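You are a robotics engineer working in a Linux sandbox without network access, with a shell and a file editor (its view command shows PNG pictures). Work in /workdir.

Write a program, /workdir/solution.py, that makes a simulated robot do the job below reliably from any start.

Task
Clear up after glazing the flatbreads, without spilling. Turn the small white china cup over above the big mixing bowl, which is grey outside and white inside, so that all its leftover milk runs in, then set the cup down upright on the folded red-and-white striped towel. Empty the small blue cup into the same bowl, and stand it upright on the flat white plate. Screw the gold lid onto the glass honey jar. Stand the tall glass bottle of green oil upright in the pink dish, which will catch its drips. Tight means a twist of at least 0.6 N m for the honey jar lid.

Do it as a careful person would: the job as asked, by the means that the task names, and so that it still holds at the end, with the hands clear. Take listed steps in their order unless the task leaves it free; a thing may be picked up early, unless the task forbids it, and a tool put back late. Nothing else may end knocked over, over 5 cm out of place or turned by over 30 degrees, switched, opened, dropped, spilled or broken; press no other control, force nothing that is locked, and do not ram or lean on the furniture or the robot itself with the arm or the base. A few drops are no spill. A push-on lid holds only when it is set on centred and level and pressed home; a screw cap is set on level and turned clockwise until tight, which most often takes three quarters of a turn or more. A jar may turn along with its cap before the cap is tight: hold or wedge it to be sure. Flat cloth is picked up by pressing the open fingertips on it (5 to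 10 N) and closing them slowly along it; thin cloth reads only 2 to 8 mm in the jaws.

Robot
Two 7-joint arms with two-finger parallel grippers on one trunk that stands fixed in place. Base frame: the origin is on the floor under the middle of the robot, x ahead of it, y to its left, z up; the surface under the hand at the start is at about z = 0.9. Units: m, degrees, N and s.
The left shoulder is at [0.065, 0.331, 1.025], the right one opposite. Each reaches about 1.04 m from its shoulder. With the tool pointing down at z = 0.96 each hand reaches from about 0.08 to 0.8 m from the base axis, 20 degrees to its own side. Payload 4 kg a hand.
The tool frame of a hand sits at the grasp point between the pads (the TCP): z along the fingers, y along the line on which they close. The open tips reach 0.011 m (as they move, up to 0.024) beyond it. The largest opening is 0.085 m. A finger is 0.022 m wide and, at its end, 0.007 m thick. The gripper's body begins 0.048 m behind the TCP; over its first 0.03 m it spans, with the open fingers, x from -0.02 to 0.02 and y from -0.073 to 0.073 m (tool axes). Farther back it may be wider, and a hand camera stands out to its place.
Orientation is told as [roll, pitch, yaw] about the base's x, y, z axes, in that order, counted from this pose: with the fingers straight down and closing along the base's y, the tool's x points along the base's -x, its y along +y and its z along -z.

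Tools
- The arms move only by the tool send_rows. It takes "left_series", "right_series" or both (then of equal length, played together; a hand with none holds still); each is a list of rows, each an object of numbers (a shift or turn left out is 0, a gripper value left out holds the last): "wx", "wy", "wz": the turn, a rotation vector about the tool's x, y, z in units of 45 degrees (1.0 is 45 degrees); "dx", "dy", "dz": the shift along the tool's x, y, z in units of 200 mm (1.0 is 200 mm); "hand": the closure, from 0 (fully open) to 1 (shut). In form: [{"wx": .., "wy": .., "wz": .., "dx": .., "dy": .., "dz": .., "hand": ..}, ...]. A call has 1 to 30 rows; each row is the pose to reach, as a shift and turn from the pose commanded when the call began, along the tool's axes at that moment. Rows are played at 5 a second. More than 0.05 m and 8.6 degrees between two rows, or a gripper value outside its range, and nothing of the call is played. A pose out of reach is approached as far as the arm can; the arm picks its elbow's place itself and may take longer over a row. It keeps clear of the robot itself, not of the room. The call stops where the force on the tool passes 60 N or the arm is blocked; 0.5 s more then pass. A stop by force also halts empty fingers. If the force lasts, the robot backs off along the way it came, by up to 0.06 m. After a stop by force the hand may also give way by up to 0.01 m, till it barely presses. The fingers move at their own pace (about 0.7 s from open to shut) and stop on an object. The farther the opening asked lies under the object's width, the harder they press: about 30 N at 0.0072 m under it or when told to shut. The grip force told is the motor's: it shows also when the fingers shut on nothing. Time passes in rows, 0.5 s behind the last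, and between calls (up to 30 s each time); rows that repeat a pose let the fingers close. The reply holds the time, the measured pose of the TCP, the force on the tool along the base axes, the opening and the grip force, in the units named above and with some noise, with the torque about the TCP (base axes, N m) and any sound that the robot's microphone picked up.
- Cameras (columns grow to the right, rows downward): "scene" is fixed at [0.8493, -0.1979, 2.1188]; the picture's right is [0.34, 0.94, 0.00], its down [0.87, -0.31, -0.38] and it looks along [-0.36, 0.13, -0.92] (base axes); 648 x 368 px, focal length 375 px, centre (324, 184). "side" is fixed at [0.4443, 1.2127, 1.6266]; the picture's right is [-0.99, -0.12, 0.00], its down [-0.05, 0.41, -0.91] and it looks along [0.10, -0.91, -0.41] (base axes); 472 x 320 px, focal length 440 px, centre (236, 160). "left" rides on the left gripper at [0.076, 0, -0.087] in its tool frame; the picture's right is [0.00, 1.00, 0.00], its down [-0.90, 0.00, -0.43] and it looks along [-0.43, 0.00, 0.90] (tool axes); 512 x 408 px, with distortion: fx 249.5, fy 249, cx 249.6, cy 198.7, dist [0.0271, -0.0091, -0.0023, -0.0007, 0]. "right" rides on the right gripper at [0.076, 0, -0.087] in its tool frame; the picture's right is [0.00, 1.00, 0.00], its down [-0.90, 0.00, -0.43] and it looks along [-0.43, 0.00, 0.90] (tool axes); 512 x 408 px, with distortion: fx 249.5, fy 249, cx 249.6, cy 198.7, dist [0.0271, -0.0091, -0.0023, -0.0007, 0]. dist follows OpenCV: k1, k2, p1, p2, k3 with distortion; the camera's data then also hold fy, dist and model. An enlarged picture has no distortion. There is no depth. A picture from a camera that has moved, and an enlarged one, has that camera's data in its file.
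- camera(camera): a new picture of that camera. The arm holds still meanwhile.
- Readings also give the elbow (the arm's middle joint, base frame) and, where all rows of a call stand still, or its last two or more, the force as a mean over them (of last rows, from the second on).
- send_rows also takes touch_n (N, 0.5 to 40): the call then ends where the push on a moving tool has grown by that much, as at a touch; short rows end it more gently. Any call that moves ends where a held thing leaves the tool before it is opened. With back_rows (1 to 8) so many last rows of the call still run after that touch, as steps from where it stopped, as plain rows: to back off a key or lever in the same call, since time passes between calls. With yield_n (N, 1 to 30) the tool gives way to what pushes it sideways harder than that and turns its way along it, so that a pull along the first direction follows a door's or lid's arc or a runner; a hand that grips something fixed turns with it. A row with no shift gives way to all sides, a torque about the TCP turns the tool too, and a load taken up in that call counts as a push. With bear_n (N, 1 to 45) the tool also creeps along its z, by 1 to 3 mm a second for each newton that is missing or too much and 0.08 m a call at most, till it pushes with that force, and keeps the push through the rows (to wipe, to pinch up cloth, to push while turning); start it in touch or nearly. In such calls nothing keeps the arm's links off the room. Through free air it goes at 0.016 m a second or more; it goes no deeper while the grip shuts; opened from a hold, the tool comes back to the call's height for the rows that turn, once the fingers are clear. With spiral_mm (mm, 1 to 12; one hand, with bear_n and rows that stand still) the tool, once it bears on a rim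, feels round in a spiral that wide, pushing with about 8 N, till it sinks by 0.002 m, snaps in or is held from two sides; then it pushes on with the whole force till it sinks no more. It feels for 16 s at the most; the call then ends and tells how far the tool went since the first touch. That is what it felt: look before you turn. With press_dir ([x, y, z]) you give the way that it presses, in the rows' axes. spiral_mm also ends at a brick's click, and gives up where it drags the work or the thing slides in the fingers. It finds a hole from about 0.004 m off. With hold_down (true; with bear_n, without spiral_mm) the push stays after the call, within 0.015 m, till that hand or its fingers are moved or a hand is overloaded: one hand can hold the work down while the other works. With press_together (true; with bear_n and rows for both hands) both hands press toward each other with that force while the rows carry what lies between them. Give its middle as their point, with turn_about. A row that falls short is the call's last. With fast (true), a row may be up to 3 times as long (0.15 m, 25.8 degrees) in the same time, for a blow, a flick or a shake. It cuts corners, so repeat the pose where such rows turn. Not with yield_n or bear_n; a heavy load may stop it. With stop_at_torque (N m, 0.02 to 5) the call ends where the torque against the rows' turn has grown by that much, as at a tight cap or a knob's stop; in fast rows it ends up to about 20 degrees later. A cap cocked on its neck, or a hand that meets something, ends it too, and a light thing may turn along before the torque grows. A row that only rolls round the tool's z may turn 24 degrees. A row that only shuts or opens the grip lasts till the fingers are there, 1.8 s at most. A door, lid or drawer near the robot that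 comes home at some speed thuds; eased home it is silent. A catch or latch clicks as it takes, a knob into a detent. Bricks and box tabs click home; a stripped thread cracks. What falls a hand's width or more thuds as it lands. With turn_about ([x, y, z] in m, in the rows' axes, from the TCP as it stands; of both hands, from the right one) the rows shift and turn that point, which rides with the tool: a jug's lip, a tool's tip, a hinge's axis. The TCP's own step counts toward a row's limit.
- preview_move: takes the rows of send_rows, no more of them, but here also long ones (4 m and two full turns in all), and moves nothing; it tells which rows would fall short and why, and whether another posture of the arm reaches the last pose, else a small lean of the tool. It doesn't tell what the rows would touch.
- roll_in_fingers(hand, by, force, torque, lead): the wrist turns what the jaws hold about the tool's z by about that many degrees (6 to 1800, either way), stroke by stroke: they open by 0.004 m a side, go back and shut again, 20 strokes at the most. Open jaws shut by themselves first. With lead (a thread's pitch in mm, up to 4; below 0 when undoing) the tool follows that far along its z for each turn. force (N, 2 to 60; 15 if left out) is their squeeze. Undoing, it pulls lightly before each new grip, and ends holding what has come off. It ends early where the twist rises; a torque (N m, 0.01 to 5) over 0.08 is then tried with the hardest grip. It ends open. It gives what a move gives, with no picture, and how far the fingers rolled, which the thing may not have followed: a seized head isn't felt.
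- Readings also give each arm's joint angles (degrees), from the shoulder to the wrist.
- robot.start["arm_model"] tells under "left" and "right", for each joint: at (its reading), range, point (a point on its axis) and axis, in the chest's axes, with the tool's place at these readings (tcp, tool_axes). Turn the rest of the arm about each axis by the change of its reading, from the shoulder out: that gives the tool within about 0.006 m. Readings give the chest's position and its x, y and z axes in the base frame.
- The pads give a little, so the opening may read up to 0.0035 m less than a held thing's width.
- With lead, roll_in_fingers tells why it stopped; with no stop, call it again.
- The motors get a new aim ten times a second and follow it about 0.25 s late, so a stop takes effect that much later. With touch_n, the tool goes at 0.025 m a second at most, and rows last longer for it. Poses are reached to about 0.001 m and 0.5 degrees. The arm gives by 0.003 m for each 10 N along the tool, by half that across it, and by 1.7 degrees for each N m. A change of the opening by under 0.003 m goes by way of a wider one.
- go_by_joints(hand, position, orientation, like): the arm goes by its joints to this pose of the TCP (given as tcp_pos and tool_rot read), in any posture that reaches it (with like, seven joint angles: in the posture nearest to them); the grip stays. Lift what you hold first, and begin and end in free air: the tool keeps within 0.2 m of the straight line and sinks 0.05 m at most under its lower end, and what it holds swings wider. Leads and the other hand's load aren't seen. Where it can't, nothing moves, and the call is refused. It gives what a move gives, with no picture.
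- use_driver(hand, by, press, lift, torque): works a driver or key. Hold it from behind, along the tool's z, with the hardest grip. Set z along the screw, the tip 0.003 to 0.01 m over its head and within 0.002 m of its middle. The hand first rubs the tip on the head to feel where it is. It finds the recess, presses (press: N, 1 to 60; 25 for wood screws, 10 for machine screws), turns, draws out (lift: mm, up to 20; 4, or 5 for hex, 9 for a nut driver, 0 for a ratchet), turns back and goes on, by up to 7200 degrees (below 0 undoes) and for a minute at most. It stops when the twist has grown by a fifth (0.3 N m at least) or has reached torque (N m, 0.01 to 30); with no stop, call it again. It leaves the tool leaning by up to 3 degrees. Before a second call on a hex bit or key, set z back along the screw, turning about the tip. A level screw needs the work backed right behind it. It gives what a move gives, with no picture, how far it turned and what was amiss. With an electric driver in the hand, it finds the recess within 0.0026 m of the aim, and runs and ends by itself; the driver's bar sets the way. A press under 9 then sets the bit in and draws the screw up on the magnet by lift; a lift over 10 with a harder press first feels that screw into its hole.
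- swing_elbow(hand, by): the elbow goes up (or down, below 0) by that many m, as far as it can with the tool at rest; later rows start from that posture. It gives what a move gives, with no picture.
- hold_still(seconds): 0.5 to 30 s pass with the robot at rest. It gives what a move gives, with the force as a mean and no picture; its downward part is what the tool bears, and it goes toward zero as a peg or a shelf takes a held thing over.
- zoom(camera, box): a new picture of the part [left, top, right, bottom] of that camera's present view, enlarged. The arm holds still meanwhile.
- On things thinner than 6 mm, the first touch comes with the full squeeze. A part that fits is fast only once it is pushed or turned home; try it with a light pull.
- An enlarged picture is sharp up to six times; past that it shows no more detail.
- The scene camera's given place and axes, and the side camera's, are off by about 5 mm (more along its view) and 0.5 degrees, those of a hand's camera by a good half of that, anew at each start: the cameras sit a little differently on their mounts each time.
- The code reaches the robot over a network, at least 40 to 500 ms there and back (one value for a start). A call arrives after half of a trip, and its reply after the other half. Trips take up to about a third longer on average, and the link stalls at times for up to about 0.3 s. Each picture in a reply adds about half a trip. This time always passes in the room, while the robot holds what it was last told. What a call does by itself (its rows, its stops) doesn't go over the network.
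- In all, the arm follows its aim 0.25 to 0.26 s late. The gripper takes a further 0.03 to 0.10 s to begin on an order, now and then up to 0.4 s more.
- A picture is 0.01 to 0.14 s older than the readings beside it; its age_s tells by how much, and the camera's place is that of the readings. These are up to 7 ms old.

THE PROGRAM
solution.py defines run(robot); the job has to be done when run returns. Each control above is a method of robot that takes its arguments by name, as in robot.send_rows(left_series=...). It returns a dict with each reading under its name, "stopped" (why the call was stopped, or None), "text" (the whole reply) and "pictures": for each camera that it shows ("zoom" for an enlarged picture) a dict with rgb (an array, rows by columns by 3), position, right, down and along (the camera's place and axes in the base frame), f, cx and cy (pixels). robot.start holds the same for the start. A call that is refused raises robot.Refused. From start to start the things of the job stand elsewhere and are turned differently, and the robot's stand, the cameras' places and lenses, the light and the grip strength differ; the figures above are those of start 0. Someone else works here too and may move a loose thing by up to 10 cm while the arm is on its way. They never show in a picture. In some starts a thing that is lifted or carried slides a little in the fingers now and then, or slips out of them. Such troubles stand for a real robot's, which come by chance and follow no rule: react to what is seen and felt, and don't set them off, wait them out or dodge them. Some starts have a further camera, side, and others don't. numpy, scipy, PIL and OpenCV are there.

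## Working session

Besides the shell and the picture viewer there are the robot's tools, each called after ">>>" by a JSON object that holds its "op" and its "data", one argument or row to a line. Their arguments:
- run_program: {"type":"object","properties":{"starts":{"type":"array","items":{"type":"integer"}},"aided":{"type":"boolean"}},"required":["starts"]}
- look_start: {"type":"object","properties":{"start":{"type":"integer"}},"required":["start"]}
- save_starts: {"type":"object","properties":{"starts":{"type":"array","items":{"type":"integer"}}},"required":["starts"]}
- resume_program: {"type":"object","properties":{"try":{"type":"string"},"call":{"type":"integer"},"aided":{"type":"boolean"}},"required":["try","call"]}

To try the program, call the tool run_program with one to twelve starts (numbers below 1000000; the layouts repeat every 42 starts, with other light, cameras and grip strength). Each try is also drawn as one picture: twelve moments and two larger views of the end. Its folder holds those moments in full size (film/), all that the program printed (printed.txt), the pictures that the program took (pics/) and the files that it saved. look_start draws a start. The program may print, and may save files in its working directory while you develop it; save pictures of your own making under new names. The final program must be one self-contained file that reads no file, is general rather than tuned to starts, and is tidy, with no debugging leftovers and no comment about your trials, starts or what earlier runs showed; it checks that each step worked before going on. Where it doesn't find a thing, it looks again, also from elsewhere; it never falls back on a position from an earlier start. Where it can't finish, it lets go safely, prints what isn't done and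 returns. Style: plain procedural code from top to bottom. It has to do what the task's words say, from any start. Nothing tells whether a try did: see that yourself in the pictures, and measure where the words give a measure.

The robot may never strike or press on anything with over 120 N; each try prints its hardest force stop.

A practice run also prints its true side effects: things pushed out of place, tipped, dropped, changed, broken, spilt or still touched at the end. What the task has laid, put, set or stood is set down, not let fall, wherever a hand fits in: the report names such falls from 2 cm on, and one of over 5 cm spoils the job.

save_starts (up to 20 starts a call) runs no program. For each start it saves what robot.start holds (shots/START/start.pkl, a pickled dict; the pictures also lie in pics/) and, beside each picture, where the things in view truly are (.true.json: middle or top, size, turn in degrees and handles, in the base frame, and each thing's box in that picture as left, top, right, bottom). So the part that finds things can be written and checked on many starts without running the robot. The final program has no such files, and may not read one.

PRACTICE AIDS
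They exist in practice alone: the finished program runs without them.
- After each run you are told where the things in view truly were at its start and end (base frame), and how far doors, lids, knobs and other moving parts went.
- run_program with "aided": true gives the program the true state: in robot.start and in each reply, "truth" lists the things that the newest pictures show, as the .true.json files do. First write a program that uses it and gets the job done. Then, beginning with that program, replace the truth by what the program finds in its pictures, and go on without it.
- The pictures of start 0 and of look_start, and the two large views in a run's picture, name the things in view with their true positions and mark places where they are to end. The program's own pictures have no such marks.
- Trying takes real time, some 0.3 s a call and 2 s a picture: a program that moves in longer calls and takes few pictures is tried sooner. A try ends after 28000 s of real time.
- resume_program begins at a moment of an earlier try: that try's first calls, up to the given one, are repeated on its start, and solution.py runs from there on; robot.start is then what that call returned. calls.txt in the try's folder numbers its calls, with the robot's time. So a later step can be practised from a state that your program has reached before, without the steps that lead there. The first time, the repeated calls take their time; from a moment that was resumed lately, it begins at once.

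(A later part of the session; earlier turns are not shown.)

```bash
cd /workdir; cat parts/40_vision.py parts/45_find.py
```

```text
# ---------------------------------------------------------------- seeing

# For each thing: circular edges (radius, height) and a coloured band (tint, inner and outer radius,
# height, share of the band that shows the tint).
LOOKS = {
    "bowl": ([(0.129, 0.125), (0.123, 0.125)], ("pale", 0.0, 0.12, 0.125, 0.9)),
    "dish": ([(0.074, 0.04), (0.068, 0.04)], ("pink", 0.06, 0.074, 0.04, 0.5)),
    "plate": ([(0.0995, 0.019)], ("pale", 0.0, 0.09, 0.015, 0.9)),
    "towel": ([], ("striped", 0.0, 0.1, 0.017, 0.8)),
    "jar": ([(0.035, 0.065), (0.0255, 0.094)], ("honey", 0.0, 0.03, 0.07, 0.4)),
    "lid": ([(0.03, 0.011)], ("gold", 0.0, 0.028, 0.013, 0.6)),
    "white cup": ([(0.045, 0.045), (0.0385, 0.045)], ("pale", 0.0, 0.036, 0.046, 0.8)),
    "blue cup": ([(0.045, 0.045), (0.0385, 0.045)], ("pale", 0.0, 0.036, 0.046, 0.8)),
}
FINE_CIRCLES = {"lid": [(0.0295, 0.012)], "jar": [(0.035, 0.066), (0.0216, 0.094)]}
# The bottle is known by its dark parts: cap, oil, and the stem of stopper and pourer. Their outlines
# pass through points on level circles: (height, radius, width of the edge, angles from the far side).
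BOTTLE_OUTLINES = [
    [(0.351, 0.016, 0.0028, (30, 55, 80, 105, 130))],
    [(0.198, 0.035, 0.008, (25, 50, 75)), (0.15, 0.041, 0.009, (90,)), (0.09, 0.043, 0.01, (95,)),
     (0.04, 0.041, 0.01, (100, 130, 160))],
    [(0.323, 0.0098, 0.004, (100, 140, 170)), (0.374, 0.0045, 0.0025, (90,)), (0.386, 0.004, 0.0025, (90,))]]


def project(picture, points):
    """Pixel columns and rows of points; points behind the camera fall outside the picture."""
    relative = points - picture["position"]
    depth = np.maximum(relative @ picture["along"], 1e-4)
    x, y = (np.clip(relative @ picture[axis] / depth, -2, 2) for axis in ("right", "down"))
    k1, k2, p1, p2, k3 = picture["dist"] if "dist" in picture else np.zeros(5)
    r2 = x * x + y * y
    radial = 1 + r2 * (k1 + r2 * (k2 + r2 * k3))
    x, y = (x * radial + 2 * p1 * x * y + p2 * (r2 + 2 * x * x),
            y * radial + 2 * p2 * x * y + p1 * (r2 + 2 * y * y))
    return picture["cx"] + picture["f"] * x, picture["cy"] + picture.get("fy", picture["f"]) * y


def develop(picture):
    """Add the colours relative to the picture's own grey, which takes out exposure and cast."""
    rgb = np.asarray(picture["rgb"], np.float32)
    some = rgb[::4, ::4].reshape(-1, 3)
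    plain = some[(some.min(1) > 0.62 * some.max(1)) & (some.min(1) > 70) & (some.max(1) < 250)]
    grey = np.median(plain, axis=0) if len(plain) > 50 else np.full(3, 180, np.float32)
    return dict(picture, colours=(rgb + 6) / (grey + 6), clear=np.ones(rgb.shape[:2], np.float32))


def clear_view(picture, screens):
    """Mask of the pixels that none of the balls (x, y, z, radius) covers."""
    rows, columns = picture["rgb"].shape[:2]
    y, x = np.mgrid[2:rows:4, 2:columns:4][..., None]
    rays = picture["along"] + ((x - picture["cx"]) * picture["right"] + (y - picture["cy"]) * picture["down"]) / picture["f"]
    centres, radii = screens[:, :3] - picture["position"], screens[:, 3]
    tangents = (centres ** 2).sum(1) - radii ** 2
    away = tangents > 0.02 ** 2
    covered = rays @ centres[away].T > np.linalg.norm(rays, axis=2, keepdims=True) * np.sqrt(tangents[away])
    return cv2.resize(np.float32(~covered.any(2)), (columns, rows))


def sample(picture, points, blur=0.0):
    """The colours at a grid of points, and which of them are in view."""
    columns, rows = (np.float32(pixels - 0.5) for pixels in project(picture, points))
    colours = cv2.GaussianBlur(picture["colours"], (0, 0), blur) if blur > 0.5 else picture["colours"]
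    seen = cv2.remap(picture["clear"], columns, rows, cv2.INTER_LINEAR) > 0.9
    return cv2.remap(colours, columns, rows, cv2.INTER_LINEAR, borderMode=cv2.BORDER_REPLICATE), np.float32(seen)


def level_grid(centre, cells, cell):
    steps = np.arange(-cells, cells + 1) * cell
    return centre + np.stack(np.broadcast_arrays(steps[:, None], steps[None], 0.0), axis=-1)


def top_view(picture, centre, cells, cell):
    """The level plane through centre as seen from above (rows along x), and what of it is in view."""
    pixels_in_cell = cell * picture["f"] / np.linalg.norm(centre - picture["position"])
    return sample(picture, level_grid(centre, cells, cell), 0.4 * pixels_in_cell)


def offsets(radius):
    """Complex offsets of the cells of a square kernel."""
    steps = np.arange(-int(radius) - 3, int(radius) + 4)
    return steps[:, None] + 1j * steps[None]


def gather(image, kernel):
    return cv2.filter2D(np.float32(image), -1, np.float32(kernel), borderType=cv2.BORDER_CONSTANT)


def band_mean(image, seen, inner, outer):
    """Mean of an image over the ring between two radii (cells) round each cell."""
    distance = np.abs(offsets(outer))
    band = np.clip(outer + 0.5 - distance, 0, 1) * np.clip(distance - inner + 1, 0, 1)
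    band /= band.sum()
    return gather(image * seen, band) / np.maximum(gather(seen, band), 0.6)


def circle_evidence(view, seen, radius):
    """How well edges follow a circle of that radius (cells) round each cell, up to about 1."""
    smooth = cv2.GaussianBlur(np.log(view), (0, 0), 0.8)
    slope = np.gradient(smooth, axis=0) + 1j * np.gradient(smooth, axis=1)
    edges = seen * (slope ** 2).mean(2) / ((np.abs(slope) ** 2).mean(2) + 0.008 ** 2)
    offset = offsets(radius)
    ring = np.exp(-0.5 * ((np.abs(offset) - radius) / 0.7) ** 2)
    ring /= ring.sum()
    normals = ring * np.exp(2j * np.angle(offset))
    return (gather(edges.real, normals.real) + gather(edges.imag, normals.imag)) / np.maximum(gather(seen, ring), 0.6)


def tint(kind, view, cell):
    """Mask of the cells that show a kind of colour."""
    red, green, blue = view.transpose(2, 0, 1)
    redness, yellowness = np.log(red / green), np.log(green / blue)
    if kind == "pale":
        return (green > 0.6) & (np.abs(redness) < 0.15) & (np.abs(yellowness) < 0.2)
    if kind == "pink":
        return (redness > 0.22) & (yellowness < -0.06)
    if kind == "honey":
        return (redness > 0.3) & (red < 1.0)
    if kind == "gold":
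        return (yellowness > 0.35) & (redness < 0.4)
    if kind == "wood":
        return (yellowness > 0.17) & (redness < 0.4) & (green > 0.6)
    reds = np.uint8(redness > 0.35)
    brush = np.uint8(np.abs(offsets(0.018 / cell)) <= 0.018 / cell)
    stripes = reds & ~cv2.morphologyEx(reds, cv2.MORPH_OPEN, brush)
    return cv2.morphologyEx(stripes, cv2.MORPH_CLOSE, brush) > 0


def bottle_likeness(picture, feet):
    """How clearly the dark parts stand out along their outlines, for a grid of places."""
    x, y, z = (feet - picture["position"]).transpose(2, 0, 1)
    parts = []
    for circles in BOTTLE_OUTLINES:
        contrasts, shown = [], []
        for height, radius, width, angles in circles:
            for angle in (*angles, *np.negative(angles)):
                outward = heading(azimuth_of((x, y)) + angle)
                (inner, _), (outer, seen) = (sample(picture, feet + height * UP + (radius + step) * outward)
                                             for step in (-width, width))
                contrasts.append(seen * np.tanh(np.log(outer.max(2) / inner.max(2)) / 0.25))
                shown.append(seen)
        parts.append(np.mean(contrasts, axis=0) / np.maximum(np.mean(shown, axis=0), 0.7))
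    cap, oil, stem = parts
    slant = np.clip(2.5 * np.hypot(x, y) / np.abs(z) - 0.5, 0, 1)   # from straight above the cap hides the stem
    return 0.5 * np.minimum(cap, oil) + 0.5 * (cap + oil + 2 * slant * stem) / (2 + 2 * slant)


def likeness(name, picture, centre, cells, cell):
    """For each cell round centre, how much the picture looks as if the thing stood there."""
    if name == "bottle":
        return bottle_likeness(picture, level_grid(centre, cells, cell))
    circles, (kind, inner, outer, height, share) = LOOKS[name]
    view, seen = top_view(picture, centre + height * UP, cells, cell)
    colour = band_mean(tint(kind, view, cell), seen, inner / cell, outer / cell) / share
    if not circles:
        return colour
    edges = [circle_evidence(*top_view(picture, centre + height * UP, cells, cell), radius / cell)
             for radius, height in circles]
    return np.minimum(colour, 1) * np.mean(edges, axis=0)


def peak(scores):
    """Row and column of the highest score, to a fraction of a cell, counted from the middle."""
    i, j = np.add(np.unravel_index(np.argmax(scores[1:-1, 1:-1]), np.subtract(scores.shape, 2)), 1)
    fine = [np.clip((a - c) / min(2 * (a - 2 * b + c), -1e-9), -0.5, 0.5)
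            for a, b, c in (scores[i - 1:i + 2, j], scores[i, j - 1:j + 2])]
    return np.array([i, j]) + fine - len(scores) // 2


def spot(name, picture, near, reach, taken=()):
    """Best place for a thing within reach of near, apart from taken (place, radius), and its score."""
    radius = SHAPES[name][0][0]
    cell = max(radius / 45, 0.8 * np.linalg.norm(near - picture["position"]) / picture["f"], reach / 220)
    cells = int((reach + 1.5 * radius) / cell) + 4
    scores = likeness(name, picture, near, cells, cell)
    ground = offsets(cells - 3) * cell + complex(*near[:2])
    away = np.abs(ground - complex(*near[:2]))
    scores[(away > reach) | (ground.real < 0.15) | (np.abs(ground) > 1.2)] = -1
    for place, size in taken:
        scores[np.abs(ground - complex(*place[:2])) < size] = -1
    favoured = scores + 0.1 * (away < 0.025)   # in doubt, a thing is where it was
    return near + np.append(peak(favoured) * cell, 0), float(scores.flat[favoured.argmax()])


def fine_spot(name, picture, near):
    """The middle of the lid or jar to a fraction of a millimetre, and its score."""
    cell = 0.0003
    cells = int(0.052 / cell)
    views = [(top_view(picture, near + height * UP, cells, cell), radius / cell) for radius, height in FINE_CIRCLES[name]]
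    scores = np.mean([np.max([circle_evidence(*view, scale * radius) for scale in np.linspace(0.96, 1.04, 11)], axis=0)
                      for view, radius in views], axis=0)
    scores[np.abs(offsets(cells - 3)) * cell > 0.012] = -1
    return near + np.append(peak(scores) * cell, 0), float(scores.max())


# ---------------------------------------------------------------- finding the things

CUPS = ("white cup", "blue cup")
FAIR_SCORE, SURE_SCORE = 0.45, 0.62
BARELY_BLUE = 0.16
STRAY = 0.13   # how far from its last place a thing is looked for


def held_names():
    return [name for name, _ in state["held"].values()]


def screens(sought):
    """Balls that cover what may hide a thing: both arms, what they hold, and the bottle."""
    found = []
    for hand in HANDS:
        name, grasp = state["held"].get(hand, (None, make_grasp()))
        load = grasp["load"] + [0, 0, 0, 0.007] if name != sought else ()
        frames = *(value[None] for value in measured_pose(hand)), *forward(hand, joints_now(hand)[None])[2:]
        centres, radii = balls(frames, make_grasp(reading(hand, "gripper_width"), load=load))
        found += list(np.column_stack([centres[0], radii]))
    if "bottle" in places and "bottle" not in (sought, *held_names()):
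        found += [[*(places["bottle"] + height * UP), 0.046] for height in (0.05, 0.1, 0.15, 0.2)]
    return np.array(found)


def photograph(camera, sought=None, box=None):
    """A picture, or an enlarged part of it, with whatever hides the thing sought masked out."""
    if box is None:
        picture = call("camera", camera=camera)["pictures"][camera]
    else:
        picture = call("zoom", camera=camera, box=box)["pictures"]["zoom"]
    return dict(develop(picture), clear=clear_view(picture, screens(sought)))


def enlarge(camera, picture, sought, foot, half, top):
    """An enlarged picture of the space round a place, or None if that is out of the camera's view."""
    corners = foot + np.array([[x, y, z] for x in (-half, half) for y in (-half, half) for z in (0, top)])
    rows, columns = picture["rgb"].shape[:2]
    pixels = np.clip(np.column_stack(project(picture, corners)), 0, [columns, rows]).astype(int)
    if np.ptp(pixels, axis=0).min() < 16:
        return None
    return photograph(camera, sought, [*pixels.min(0).tolist(), *pixels.max(0).tolist()])


def others_than(name, shift=0.0):
    """Spots where the thing cannot be because another stands there."""
    stacks = [set(pair) for pair in PAIRS if pair[0] not in CUPS or pair[0] in state["done"]]
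    return [(place - shift, SHAPES[other][0][0] + 0.5 * SHAPES[name][0][0]) for other, place in places.items()
            if other not in (name, *held_names()) and {name, other} not in stacks]


def note(name, place):
    """Keep a thing's place, with its foot on whatever it belongs on if that lies under it."""
    seats = [SEAT[under] for top, under in PAIRS if top == name and under in SEAT and under in places
             and level_distance(place, places[under]) < SHAPES[under][0][0]]
    places[name] = np.append(place[:2], TABLE + sum(seats))


def scene_drift(place):
    """What to add to a place seen by the scene camera, judged by what the hand cameras saw."""
    if not state["drift"]:
        return np.zeros(3)
    spots, drifts = (np.array(values) for values in zip(*state["drift"].values()))
    odd = np.linalg.norm(drifts - np.median(drifts, axis=0), axis=1) / 0.012
    weights = 1 / (np.linalg.norm(spots - place, axis=1) ** 2 + 0.03) / (1 + odd ** 4)
    return weights @ drifts / weights.sum() * [1, 1, 0]


def look_from_above(name, near=None, reach=STRAY, least=FAIR_SCORE):
    """Look for a thing in an enlarged scene picture and note its place. Gives its score, or 0."""
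    near = places[name] if near is None else near
    drift = scene_drift(near)
    picture = enlarge("scene", state["scene"], name, near - drift, reach + 1.3 * SHAPES[name][0][0], SHAPES[name][-1][1])
    if picture is None:
        return 0
    place, score = spot(name, picture, near - drift, reach, others_than(name, drift))
    if score < least:
        return 0
    note(name, place + drift)
    state["above"][name], state["blueness"][name] = place, blueness(picture, place)
    return score


def look_by_hand(hand, name, reach=STRAY):
    """Look for a thing with a hand's camera and note its place. Gives its score, or 0."""
    place, score = spot(name, photograph(hand, name), places[name], reach, others_than(name))
    if score < FAIR_SCORE:
        return 0
    seen_above = state["above"].pop(name, None)
    if (seen_above is not None and level_distance(place, seen_above) < 0.03 and score > SURE_SCORE
            and name not in ("towel", "bottle")):
        state["drift"][name] = place, place - seen_above
    note(name, place)
    return score


def look_again(hand, name):
    """Find a thing on the way to it, from the hand or else from above; gives how far it was off."""
    before = places[name]
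    if not (look_by_hand(hand, name) or look_from_above(name)):
        raise Trouble(f"lost sight of the {name}")
    return level_distance(before, places[name])


def has_moved(hand, name, must_show=False):
    """Look past a load at the thing that it is bound for. Its place stays unless it is clearly off."""
    before, seen_above = places[name], dict(state["above"])
    if not (look_from_above(name) or look_by_hand(hand, name)) and must_show:
        raise Trouble(f"lost sight of the {name}")
    if level_distance(before, places[name]) > 0.022:
        return True
    places[name], state["above"] = before, seen_above
    return False


def blueness(picture, foot):
    """How much bluer than its inside the outer wall of a cup looks."""
    view, _ = top_view(picture, foot + 0.043 * UP, 60, 0.001)
    blue, radius = np.log(view[..., 2] / view[..., 0]), np.abs(offsets(57))
    return np.percentile(blue[(radius > 40) & (radius < 54)], 95) - np.median(blue[(radius > 33) & (radius < 41)])


def map_clutter():
    """Note where the wooden pins lie, which are the only other tall things near the job."""
    view, seen = top_view(state["scene"], TABLE_MIDDLE + 0.03 * UP, MAP_CELLS, MAP_CELL)
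    wood = np.uint8(tint("wood", view, MAP_CELL) * seen)
    count, labels, stats, _ = cv2.connectedComponentsWithStats(cv2.morphologyEx(wood, cv2.MORPH_OPEN, np.ones((3, 3))))
    long = [label for label in range(1, count) if np.hypot(*stats[label, 2:4]) > 0.15 / MAP_CELL]
    distance = cv2.distanceTransform(np.uint8(~np.isin(labels, long)), cv2.DIST_L2, 5) * MAP_CELL
    state["clutter"] = np.clip(distance - 0.01, 0, 1)


def is_bare(place, name):
    """Whether the scene picture shows bare table, with room for the thing, at a place."""
    radius = SHAPES[name][0][0] + 0.02
    view, seen = top_view(state["scene"], place - scene_drift(place), 20, MAP_CELL)
    coloured = np.ptp(np.log(view), axis=2) > 0.3
    return (place[0] > 0.3 and seen[20, 20] and band_mean(coloured, seen, 0, radius / MAP_CELL)[20, 20] < 0.05
            and all(level_distance(place, other) > size + radius for other, size in others_than(name)))


def search_from_above(name):
    """Enlarge the likeliest spots of the scene picture, then all parts of the table; gives the best score."""
    tried, best, whole = [], 0, photograph("scene", name)
    for _ in range(3):
        near, _ = spot(name, whole, TABLE_MIDDLE, 0.85, others_than(name) + tried)
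        tried.append((near, 0.05))
        best = look_from_above(name, near + scene_drift(near), 0.04, max(best, FAIR_SCORE)) or best
        if best > SURE_SCORE:
            return best
    for x in (0.35, 0.63, 0.91):
        for y in (-0.14, 0.14, -0.42, 0.42, -0.7):
            best = look_from_above(name, np.array([x, y, TABLE]), 0.2, max(best, FAIR_SCORE)) or best
            if best > SURE_SCORE:
                return best
    return best


def search_by_hand(name):
    """Look over the table from both hands' cameras. True if the thing was found."""
    for hand in HANDS:
        for azimuth in (-50, 0, 50):
            way = np.array([*(shoulder_of(hand) + 0.3 * heading(azimuth))[:2], TABLE + 0.48, azimuth, 50, 0])
            plans = search(hand, [([[to()]], make_grasp(), surroundings(hand))], way[None])
            if plans:
                enter(plans, "table")
                ahead = (way[:3] + 0.25 * heading(azimuth)) * [1, 1, 0] + TABLE * UP
                picture = photograph(hand, name)
                place, score = spot(name, picture, ahead, 0.45, others_than(name))
                if score > (FAIR_SCORE + SURE_SCORE) / 2:
                    note(name, place)
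                    state["blueness"][name] = blueness(picture, place)
                    return True
    return False


def find(*names):
    """Bring the places of these things up to date, with the arms out of the way."""
    for name in names:
        if not (name in places and look_from_above(name)):
            places.pop(name, None)
            if not search_from_above(name):
                search_by_hand(name)
                park_both()
    white, blue = (state["blueness"].get(cup, BARELY_BLUE) for cup in CUPS)
    if white > blue and not state["done"]:
        for notes in (places, state["above"], state["blueness"]):
            notes.update({other: notes.pop(cup) for cup, other in zip(CUPS, CUPS[::-1]) if cup in notes})


def need(*names):
    """Find these things and the bottle, which the arms must keep away from."""
    find(*dict.fromkeys(("bottle", *names)))
    for name in names:
        if name not in places:
            raise Trouble(f"cannot find the {name}")


def survey():
    """Clear the scene camera's view and find everything."""
    draw_back()
    state["scene"] = photograph("scene")
    map_clutter()
    find("bottle", "dish", "bowl", "towel", "plate", "jar", "lid", *CUPS)
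```

```bash
cd /workdir; sed -n 1,360p parts/50_job.py
```

```text
# ---------------------------------------------------------------- taking and setting down

TURNS = range(-90, 91, 18)
ALL_ROUND = range(-180, 180, 15)


def close_in(hand, name, stages, tolerance=0.015):
    """Look at a thing and go to the end of the first stage, until it stands where it is expected."""
    for _ in range(4):
        off = look_again(hand, name)
        if off < tolerance:
            return
        plan = stages()
        follow(hand, advance(hand, plan, f"to the {name}"), plan[0][1]["point"])
    raise Trouble(f"the {name} does not stay in place")


def grip(hand, name, grasp, narrowest, widest):
    """Shut the fingers on a thing and check that they hold it."""
    width = set_fingers(hand, 0)
    if not narrowest < width < widest:
        set_fingers(hand, min(width + 0.025, FULL_OPENING))
        raise Trouble(f"the fingers missed the {name} (opening {width:.3f} m)")
    state["held"][hand] = name, dict(grasp, narrowest=narrowest - 0.002, origin=way_now(hand, grasp["point"]))


def still_holds(hand):
    return reading(hand, "gripper_width") > state["held"][hand][1]["narrowest"]


def check_hold(hand):
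    if not still_holds(hand):
        raise Trouble(f"the {state['held'][hand][0]} has slipped out")


def lower(hand, point, depth, force):
    """Go down gently by at most depth; True if something was touched."""
    return follow(hand, resolve(way_now(hand, point), to(z=way_now(hand, point)[2] - depth)), point,
                  stride=0.004, touch_n=force)


def release(hand, opening):
    state["held"].pop(hand, None)
    set_fingers(hand, opening)


def level_axes(lean):
    """The heading and the upward direction in the axes of an unrolled tool."""
    sine, cosine = np.sin(np.radians(lean)), np.cos(np.radians(lean))
    return np.array([cosine, 0, sine]), np.array([sine, 0, -cosine])


# ---------------------------------------------------------------- the cups

CUP_HEIGHT, PINCH_OPENING = 0.046, 0.034
CUP_LEANS = (40, 47, 55)   # a steep pinch holds more of the wall, a flat one reaches farther
CUP_CARRY = TABLE + 0.21
ON_TARGET = 0.028


def cup_grasp(side, lean):
    """A pinch on the wall to one side of the cup; the work point is the middle of the rim."""
    ahead, up = level_axes(lean)
    rim = np.array([0, side * 0.039, 0]) + 0.004 * ahead + np.interp(lean, (40, 55), (0.003, -0.002)) * up
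    return dict(make_grasp(PINCH_OPENING, rim, [*(rim - 0.02 * up), 0.047], 2.0), side=side, lean=lean)


def cup_stages(hand, cup, target, grasp):
    """Named stages from above the cup to above its place on the target."""
    side, lean, empty = grasp["side"], grasp["lean"], dict(grasp, load=np.zeros((0, 4)), weight=0.0)
    shut, rim, seat = dict(grasp, opening=0.01), places[cup][2] + CUP_HEIGHT, TABLE + SEAT[target] + CUP_HEIGHT
    free, over = surroundings(hand, [cup]), surroundings(hand, [cup, target])
    start = over if cup in state["done"] else free
    stages = {"hover": ([[to(places[cup], rim + 0.07, back=0.06)]], empty, start),
              "pinch": ([[to(places[cup], rim + 0.037), to(z=rim)]], empty, start),
              "lift": ([[to(z=rim + 0.03), to(z=CUP_CARRY)]], shut, start)}
    if cup not in state["done"]:
        stages.update({
            "near bowl": ([[to(places["bowl"], CUP_CARRY, turn, back=0.14)] for turn in TURNS], shut, free),
            "over bowl": ([[to(places["bowl"], turn=turn)] for turn in (-20, 0, 20)], shut, free),
            "pour": ([[to(z=TABLE + 0.195, turn=turn, lean=68, roll=80 * side),
                       to(z=TABLE + 0.205, lean=79, roll=115 * side),
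                       to(z=TABLE + 0.255, lean=98, roll=168 * side)] for turn in (-25, 0, 25)], shut, free),
            "turn up": ([[to(z=TABLE + 0.22, turn=turn, lean=70, roll=90 * side),
                          to(z=CUP_CARRY, lean=lean, roll=0)] for turn in (-25, 0, 25)], shut, free)})
    stages.update({
        "near target": ([[to(places[target], CUP_CARRY, turn, back=back)] for turn in TURNS for back in (0.13, 0.18)],
                        shut, free),
        "over target": ([[to(places[target], seat + 0.06, turn, back=0.025), to(places[target], seat + 0.035)]
                         for turn in (-20, 0, 20)], shut, over),
        "set down": ([[to(z=seat), to(z=seat + 0.04), to(z=seat + 0.09, back=0.08)]], empty, over)})
    return stages


def onward(stages, first):
    names = list(stages)
    return [stages[name] for name in names[names.index(first):]]


def cup_plans(cup, target):
    """Plans for both hands and both sides of the cup, with the steepest pinch that reaches with ease."""
    plans = []
    for lean in CUP_LEANS:
        for hand in HANDS:
            for side in (1, -1):
                stages = cup_stages(hand, cup, target, cup_grasp(side, lean))
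                entries = entry_ways(stages["hover"][0][0][0], ALL_ROUND, [lean])
                plans += [dict(plan, cost=plan["cost"] + 3 * lean) for plan in search(hand, onward(stages, "pinch"), entries)]
    return plans


def clear_cup(cup, target):
    """Empty a cup into the bowl, unless that is done, and stand it on the target."""
    need(target, cup, *(() if cup in state["done"] else ("bowl",)))
    if cup in state["done"] and level_distance(places[cup], places[target]) < ON_TARGET:
        return
    plan = enter(cup_plans(cup, target), cup)
    hand, grasp = plan["hand"], cup_grasp(plan["grasp"]["side"], plan["grasp"]["lean"])
    point = grasp["point"]

    def rest(first):
        return onward(cup_stages(hand, cup, target, grasp), first)

    def ways(stage):
        return advance(hand, rest(stage), f"with the {cup} ({stage})")

    def carry(stage, goal, must_show=False):
        for _ in range(4):
            follow(hand, ways(stage), point, eased=7)
            check_hold(hand)
            if not has_moved(hand, goal, must_show):
                return
        raise Trouble(f"the {goal} does not stay in place")

    close_in(hand, cup, lambda: rest("hover"))
    above, pinch = ways("pinch")
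    follow(hand, above, point, stride=0.02, opening=PINCH_OPENING)
    if follow(hand, pinch, point, stride=0.005, touch_n=6):
        raise Trouble(f"the fingers came down on the {cup}")
    grip(hand, cup, grasp, 0.004, 0.016)
    follow(hand, ways("lift"), point, stride=0.03, eased=5)
    check_hold(hand)
    if cup not in state["done"]:
        carry("near bowl", "bowl", must_show=True)
        carry("over bowl", "bowl")
        follow(hand, ways("pour"), point, swing=6)
        call("hold_still", seconds=2)
        check_hold(hand)
        follow(hand, ways("turn up"), point)
        state["done"].add(cup)
    carry("near target", target)
    follow(hand, ways("over target"), point, stride=0.03, eased=5)
    check_hold(hand)
    if not lower(hand, point, 0.06, 3):
        raise Trouble(f"the {cup} found no footing")
    note(cup, way_now(hand, point))
    release(hand, PINCH_OPENING)
    follow(hand, [resolve(way_now(hand, point), step) for step in
                  (to(z=places[cup][2] + 0.086), to(z=places[cup][2] + 0.136, back=0.08))], point, stride=0.02)
    set_fingers(hand, FULL_OPENING)
    look_by_hand(hand, target)
    look_again(hand, cup)
    if level_distance(places[cup], places[target]) > ON_TARGET:
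        raise Trouble(f"the {cup} is not well on the {target}")


# ---------------------------------------------------------------- the lid

CAMERA_AHEAD, SIGHT_HEIGHT = 0.076, 0.083   # a hand's camera looks straight down on a thing from here
LID_GRIP, LID_OPENING = TABLE + 0.021, 0.08
JAR_TOP = TABLE + 0.096
LID_SEATED = JAR_TOP + 0.0135               # height of the TCP when the lid has sunk onto the thread
JAR_GRIP, JAR_LEAN = TABLE + 0.048, 80
TIGHT = 0.8


def centre_of(hand, name):
    """The middle of the lid or jar, finely, from an enlarged picture taken straight above it."""
    foot = places[name]
    picture = enlarge(hand, photograph(hand), name, foot + SHAPES[name][0][1] * UP, 0.05, 0)
    if picture is None:
        raise Trouble(f"lost sight of the {name}")
    place, score = fine_spot(name, picture, foot)
    if score < SURE_SCORE:
        raise Trouble(f"the {name} does not show clearly")
    return place


def lid_stages(hand):
    lid, jar, around = places["lid"], places["jar"], surroundings(hand, ["lid", "jar"])
    empty, full = make_grasp(LID_OPENING), make_grasp(0.06, load=[0, 0, 0.014, 0.03])
    beside = surroundings(hand, ["lid"])
    sight = TABLE + 0.014 + SIGHT_HEIGHT
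    return {
        "sight": ([[to(lid, sight, back=CAMERA_AHEAD)]], empty, beside),
        "second sight": ([[to(lid, turn=turn, back=CAMERA_AHEAD)] for turn in (-150, -110, 110, 150)], empty, beside),
        "take": ([[to(lid, LID_GRIP + 0.05, turn), to(z=LID_GRIP)] for turn in range(-60, 61, 30)], empty, beside),
        "lift": ([[to(z=JAR_TOP + 0.06)]], full, beside),
        "sight jar": ([[to(jar, JAR_TOP + SIGHT_HEIGHT, turn, back=CAMERA_AHEAD)] for turn in range(-60, 181, 20)], full, around),
        "over jar": ([[to(jar, JAR_TOP + 0.045), to(z=JAR_TOP + 0.028)]], full, around),
        "screw": ([[to(z=LID_SEATED), to(turn=-160)]], full, around)}


def set_lid_on():
    """Take the lid and set it centred on the jar's neck; gives the hand that holds it."""
    plans = []
    for hand in HANDS:
        stages = lid_stages(hand)
        plans += search(hand, onward(stages, "second sight"), entry_ways(stages["sight"][0][0][0], ALL_ROUND, [0]))
    hand = enter(plans, "lid")["hand"]

    def rest(first):
        return onward(lid_stages(hand), first)

    def ways(stage):
        return advance(hand, rest(stage), f"with the lid ({stage})")

    # Two sights from different sides tell the lid's true middle and the camera's own error.
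    close_in(hand, "lid", lambda: rest("sight"), 0.008)
    first, first_turn = complex(*centre_of(hand, "lid")[:2]), np.exp(1j * np.radians(way_now(hand)[3]))
    follow(hand, ways("second sight"), opening=LID_OPENING)
    second, second_turn = complex(*centre_of(hand, "lid")[:2]), np.exp(1j * np.radians(way_now(hand)[3]))
    error = (first - second) / (first_turn - second_turn)
    if abs(error) > 0.012:
        raise Trouble("the lid moved while it was measured")
    middle = second - error * second_turn
    places["lid"] = np.array([middle.real, middle.imag, TABLE])
    above, down = ways("take")
    follow(hand, above, stride=0.03)
    if follow(hand, down, stride=0.005, touch_n=6):
        raise Trouble("the fingers came down on the lid")
    call("hold_still", seconds=0.5)
    grip(hand, "lid", make_grasp(0.06, load=[0, 0, 0.014, 0.03]), 0.055, 0.063)
    tcp, tool = measured_pose(hand)
    off_middle = (places["lid"] - tcp)[:2] @ tool[:2, 0]
    follow(hand, ways("lift"), stride=0.03, eased=5)
    follow(hand, ways("sight jar"), eased=6)
    for _ in range(3):
        check_hold(hand)
        close_in(hand, "jar", lambda: rest("sight jar"), 0.008)
        azimuth = way_now(hand)[3]
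        middle = complex(*centre_of(hand, "jar")[:2]) - error * np.exp(1j * np.radians(azimuth))
        places["jar"] = np.array([middle.real, middle.imag, TABLE])
        above, low = ways("over jar")
        aim = places["jar"] - off_middle * heading(azimuth)
        follow(hand, [above, resolve(low, to(aim))], stride=0.02, eased=4)
        call("hold_still", seconds=0.5)
        shift(hand, (aim - reading(hand, "tcp_pos")) * [1, 1, 0])
        touched = lower(hand, np.zeros(3), 0.032, 5)
        if touched and way_now(hand)[2] > LID_SEATED + 0.003:
            follow(hand, resolve(way_now(hand), to(turn=-40)), bear_n=8)
        if touched and way_now(hand)[2] < LID_SEATED + 0.003:
            return hand
        follow(hand, resolve(way_now(hand), to(z=JAR_TOP + 0.055)), stride=0.01)
        take_measured(hand)
        follow(hand, ways("sight jar"), eased=6)
    raise Trouble("the lid does not sink onto the jar's neck")


def regrip_lid(hand, turn):
    """Let go of the lid on the jar, turn the hand back, and take the lid again at the right height."""
    release(hand, LID_OPENING)
    follow(hand, resolve(way_now(hand), to(z=LID_SEATED + 0.003, turn=turn)))
    take_measured(hand)
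    follow(hand, resolve(way_now(hand), to(places["jar"], LID_SEATED - 0.001)))
    grip(hand, "jar", make_grasp(0.06), 0.055, 0.063)


def turning_room(hand, sense):
    """How many degrees the hand can turn about the jar, clockwise if sense is -1."""
    joints, around = joints_now(hand)[None], surroundings(hand, ["jar", "lid"], partner=True)
    for turn in range(10, 200, 10):
        way = resolve(way_now(hand), to(turn=sense * turn))
        joints, _ = inverse(hand, joints, *tool_pose(way[None], np.zeros(3)), 3)
        if not np.isfinite(risk(hand, joints, make_grasp(0.06), around, leeway=1)[0]):
            return turn - 30
    return 180


def screw(hand, degrees, torque, swing):
    """Turn the lid clockwise, pressing lightly, with a new grip when the wrist runs out.

    True if the twist rose to the torque before so many degrees were turned.
    """
    while degrees > 1:
        if turning_room(hand, -1) < 30:
            regrip_lid(hand, max(turning_room(hand, 1), 0))
        elif way_now(hand)[2] < LID_SEATED - 0.0045:
            regrip_lid(hand, 0)
        stroke = min(degrees, turning_room(hand, -1), 28 * swing)
        if stroke <= 0:
            raise Trouble("the wrist has no room to turn")
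        stopped = follow(hand, resolve(way_now(hand), to(turn=-stroke)), swing=swing, bear_n=12, stop_at_torque=torque)
        check_hold(hand)
        places["jar"] = np.append(way_now(hand)[:2], TABLE)
        if stopped:
            return True
        degrees -= stroke
    return False


def tighten(hand):
    """Screw the lid home while the jar is held. True once the twist has been measured as tight."""
    for _ in range(3):
        if not screw(hand, 400, 0.6, 4):
            return False
        twist = 0.0
        for _ in range(5):
            follow(hand, resolve(way_now(hand), to(turn=-np.clip(3.2 * (TIGHT + 0.2 - twist), 1, 3))))
            twist = call("hold_still", seconds=0.5)[f"{hand}_ft_torque"][2]
            if twist > TIGHT:
                return True
    return False


def holding_plans(helper, jar):
    """Plans for the other hand to take the jar from the side."""
    around = surroundings(helper, ["jar", "lid"], partner=True)
    stages = [([[to(jar, JAR_GRIP + 0.012, back=0.07), to(jar, JAR_GRIP, back=0.006)]], make_grasp(), around)]
    return search(helper, stages, entry_ways(to(jar, JAR_GRIP + 0.055, back=0.1), range(-180, 180, 8), [JAR_LEAN]))


def carry_plans(hand, goal):
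    """Plans to carry the jar by its lid, just clear of the table."""
    height = way_now(hand)[2]
    grasp = make_grasp(0.06, load=[[0, 0, 0.045, 0.04], [0, 0, 0.085, 0.04]], weight=5.0)
    options = [[to(z=height + 0.015), to(goal, turn=turn)] for turn in (0, -25, 25)]
    return search(hand, [(options, grasp, surroundings(hand, ["jar", "lid"]))])


def carry_jar(hand, ways):
    follow(hand, ways, stride=0.03, eased=6)
    check_hold(hand)
    lower(hand, np.zeros(3), 0.03, 4)
    places["jar"] = np.append(way_now(hand)[:2], TABLE)


def within_reach(helper, jar):
    return min([plan["cost"] for plan in holding_plans(helper, jar)], default=np.inf) < 70


def bring_jar_near(hand, helper):
    """Carry the jar by its lid to the nearest spot at which the other hand can take it."""
    jar = places["jar"]
    toward = azimuth_of(shoulder_of(helper) - jar)
    for distance in np.arange(0.05, 0.46, 0.05):
        for goal in jar + distance * heading(toward + np.array([0, -20, -40, 20, 40])):
            if goal[0] > min(jar[0], 0.3) and level_distance(goal, shoulder_of(helper)) < 0.92:
                plans = carry_plans(hand, goal)
                if plans and within_reach(helper, goal):
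                    return carry_jar(hand, plans[0]["legs"][0])
    raise Trouble("the other hand cannot get at the jar")


def hold_jar(hand, helper):
    """Have the other hand take the jar from the side; gives its way out."""
    if not within_reach(helper, places["jar"]):
        bring_jar_near(hand, helper)
    plan = enter(holding_plans(helper, places["jar"]), "jar", partner=True)
    set_fingers(helper, FULL_OPENING)
```

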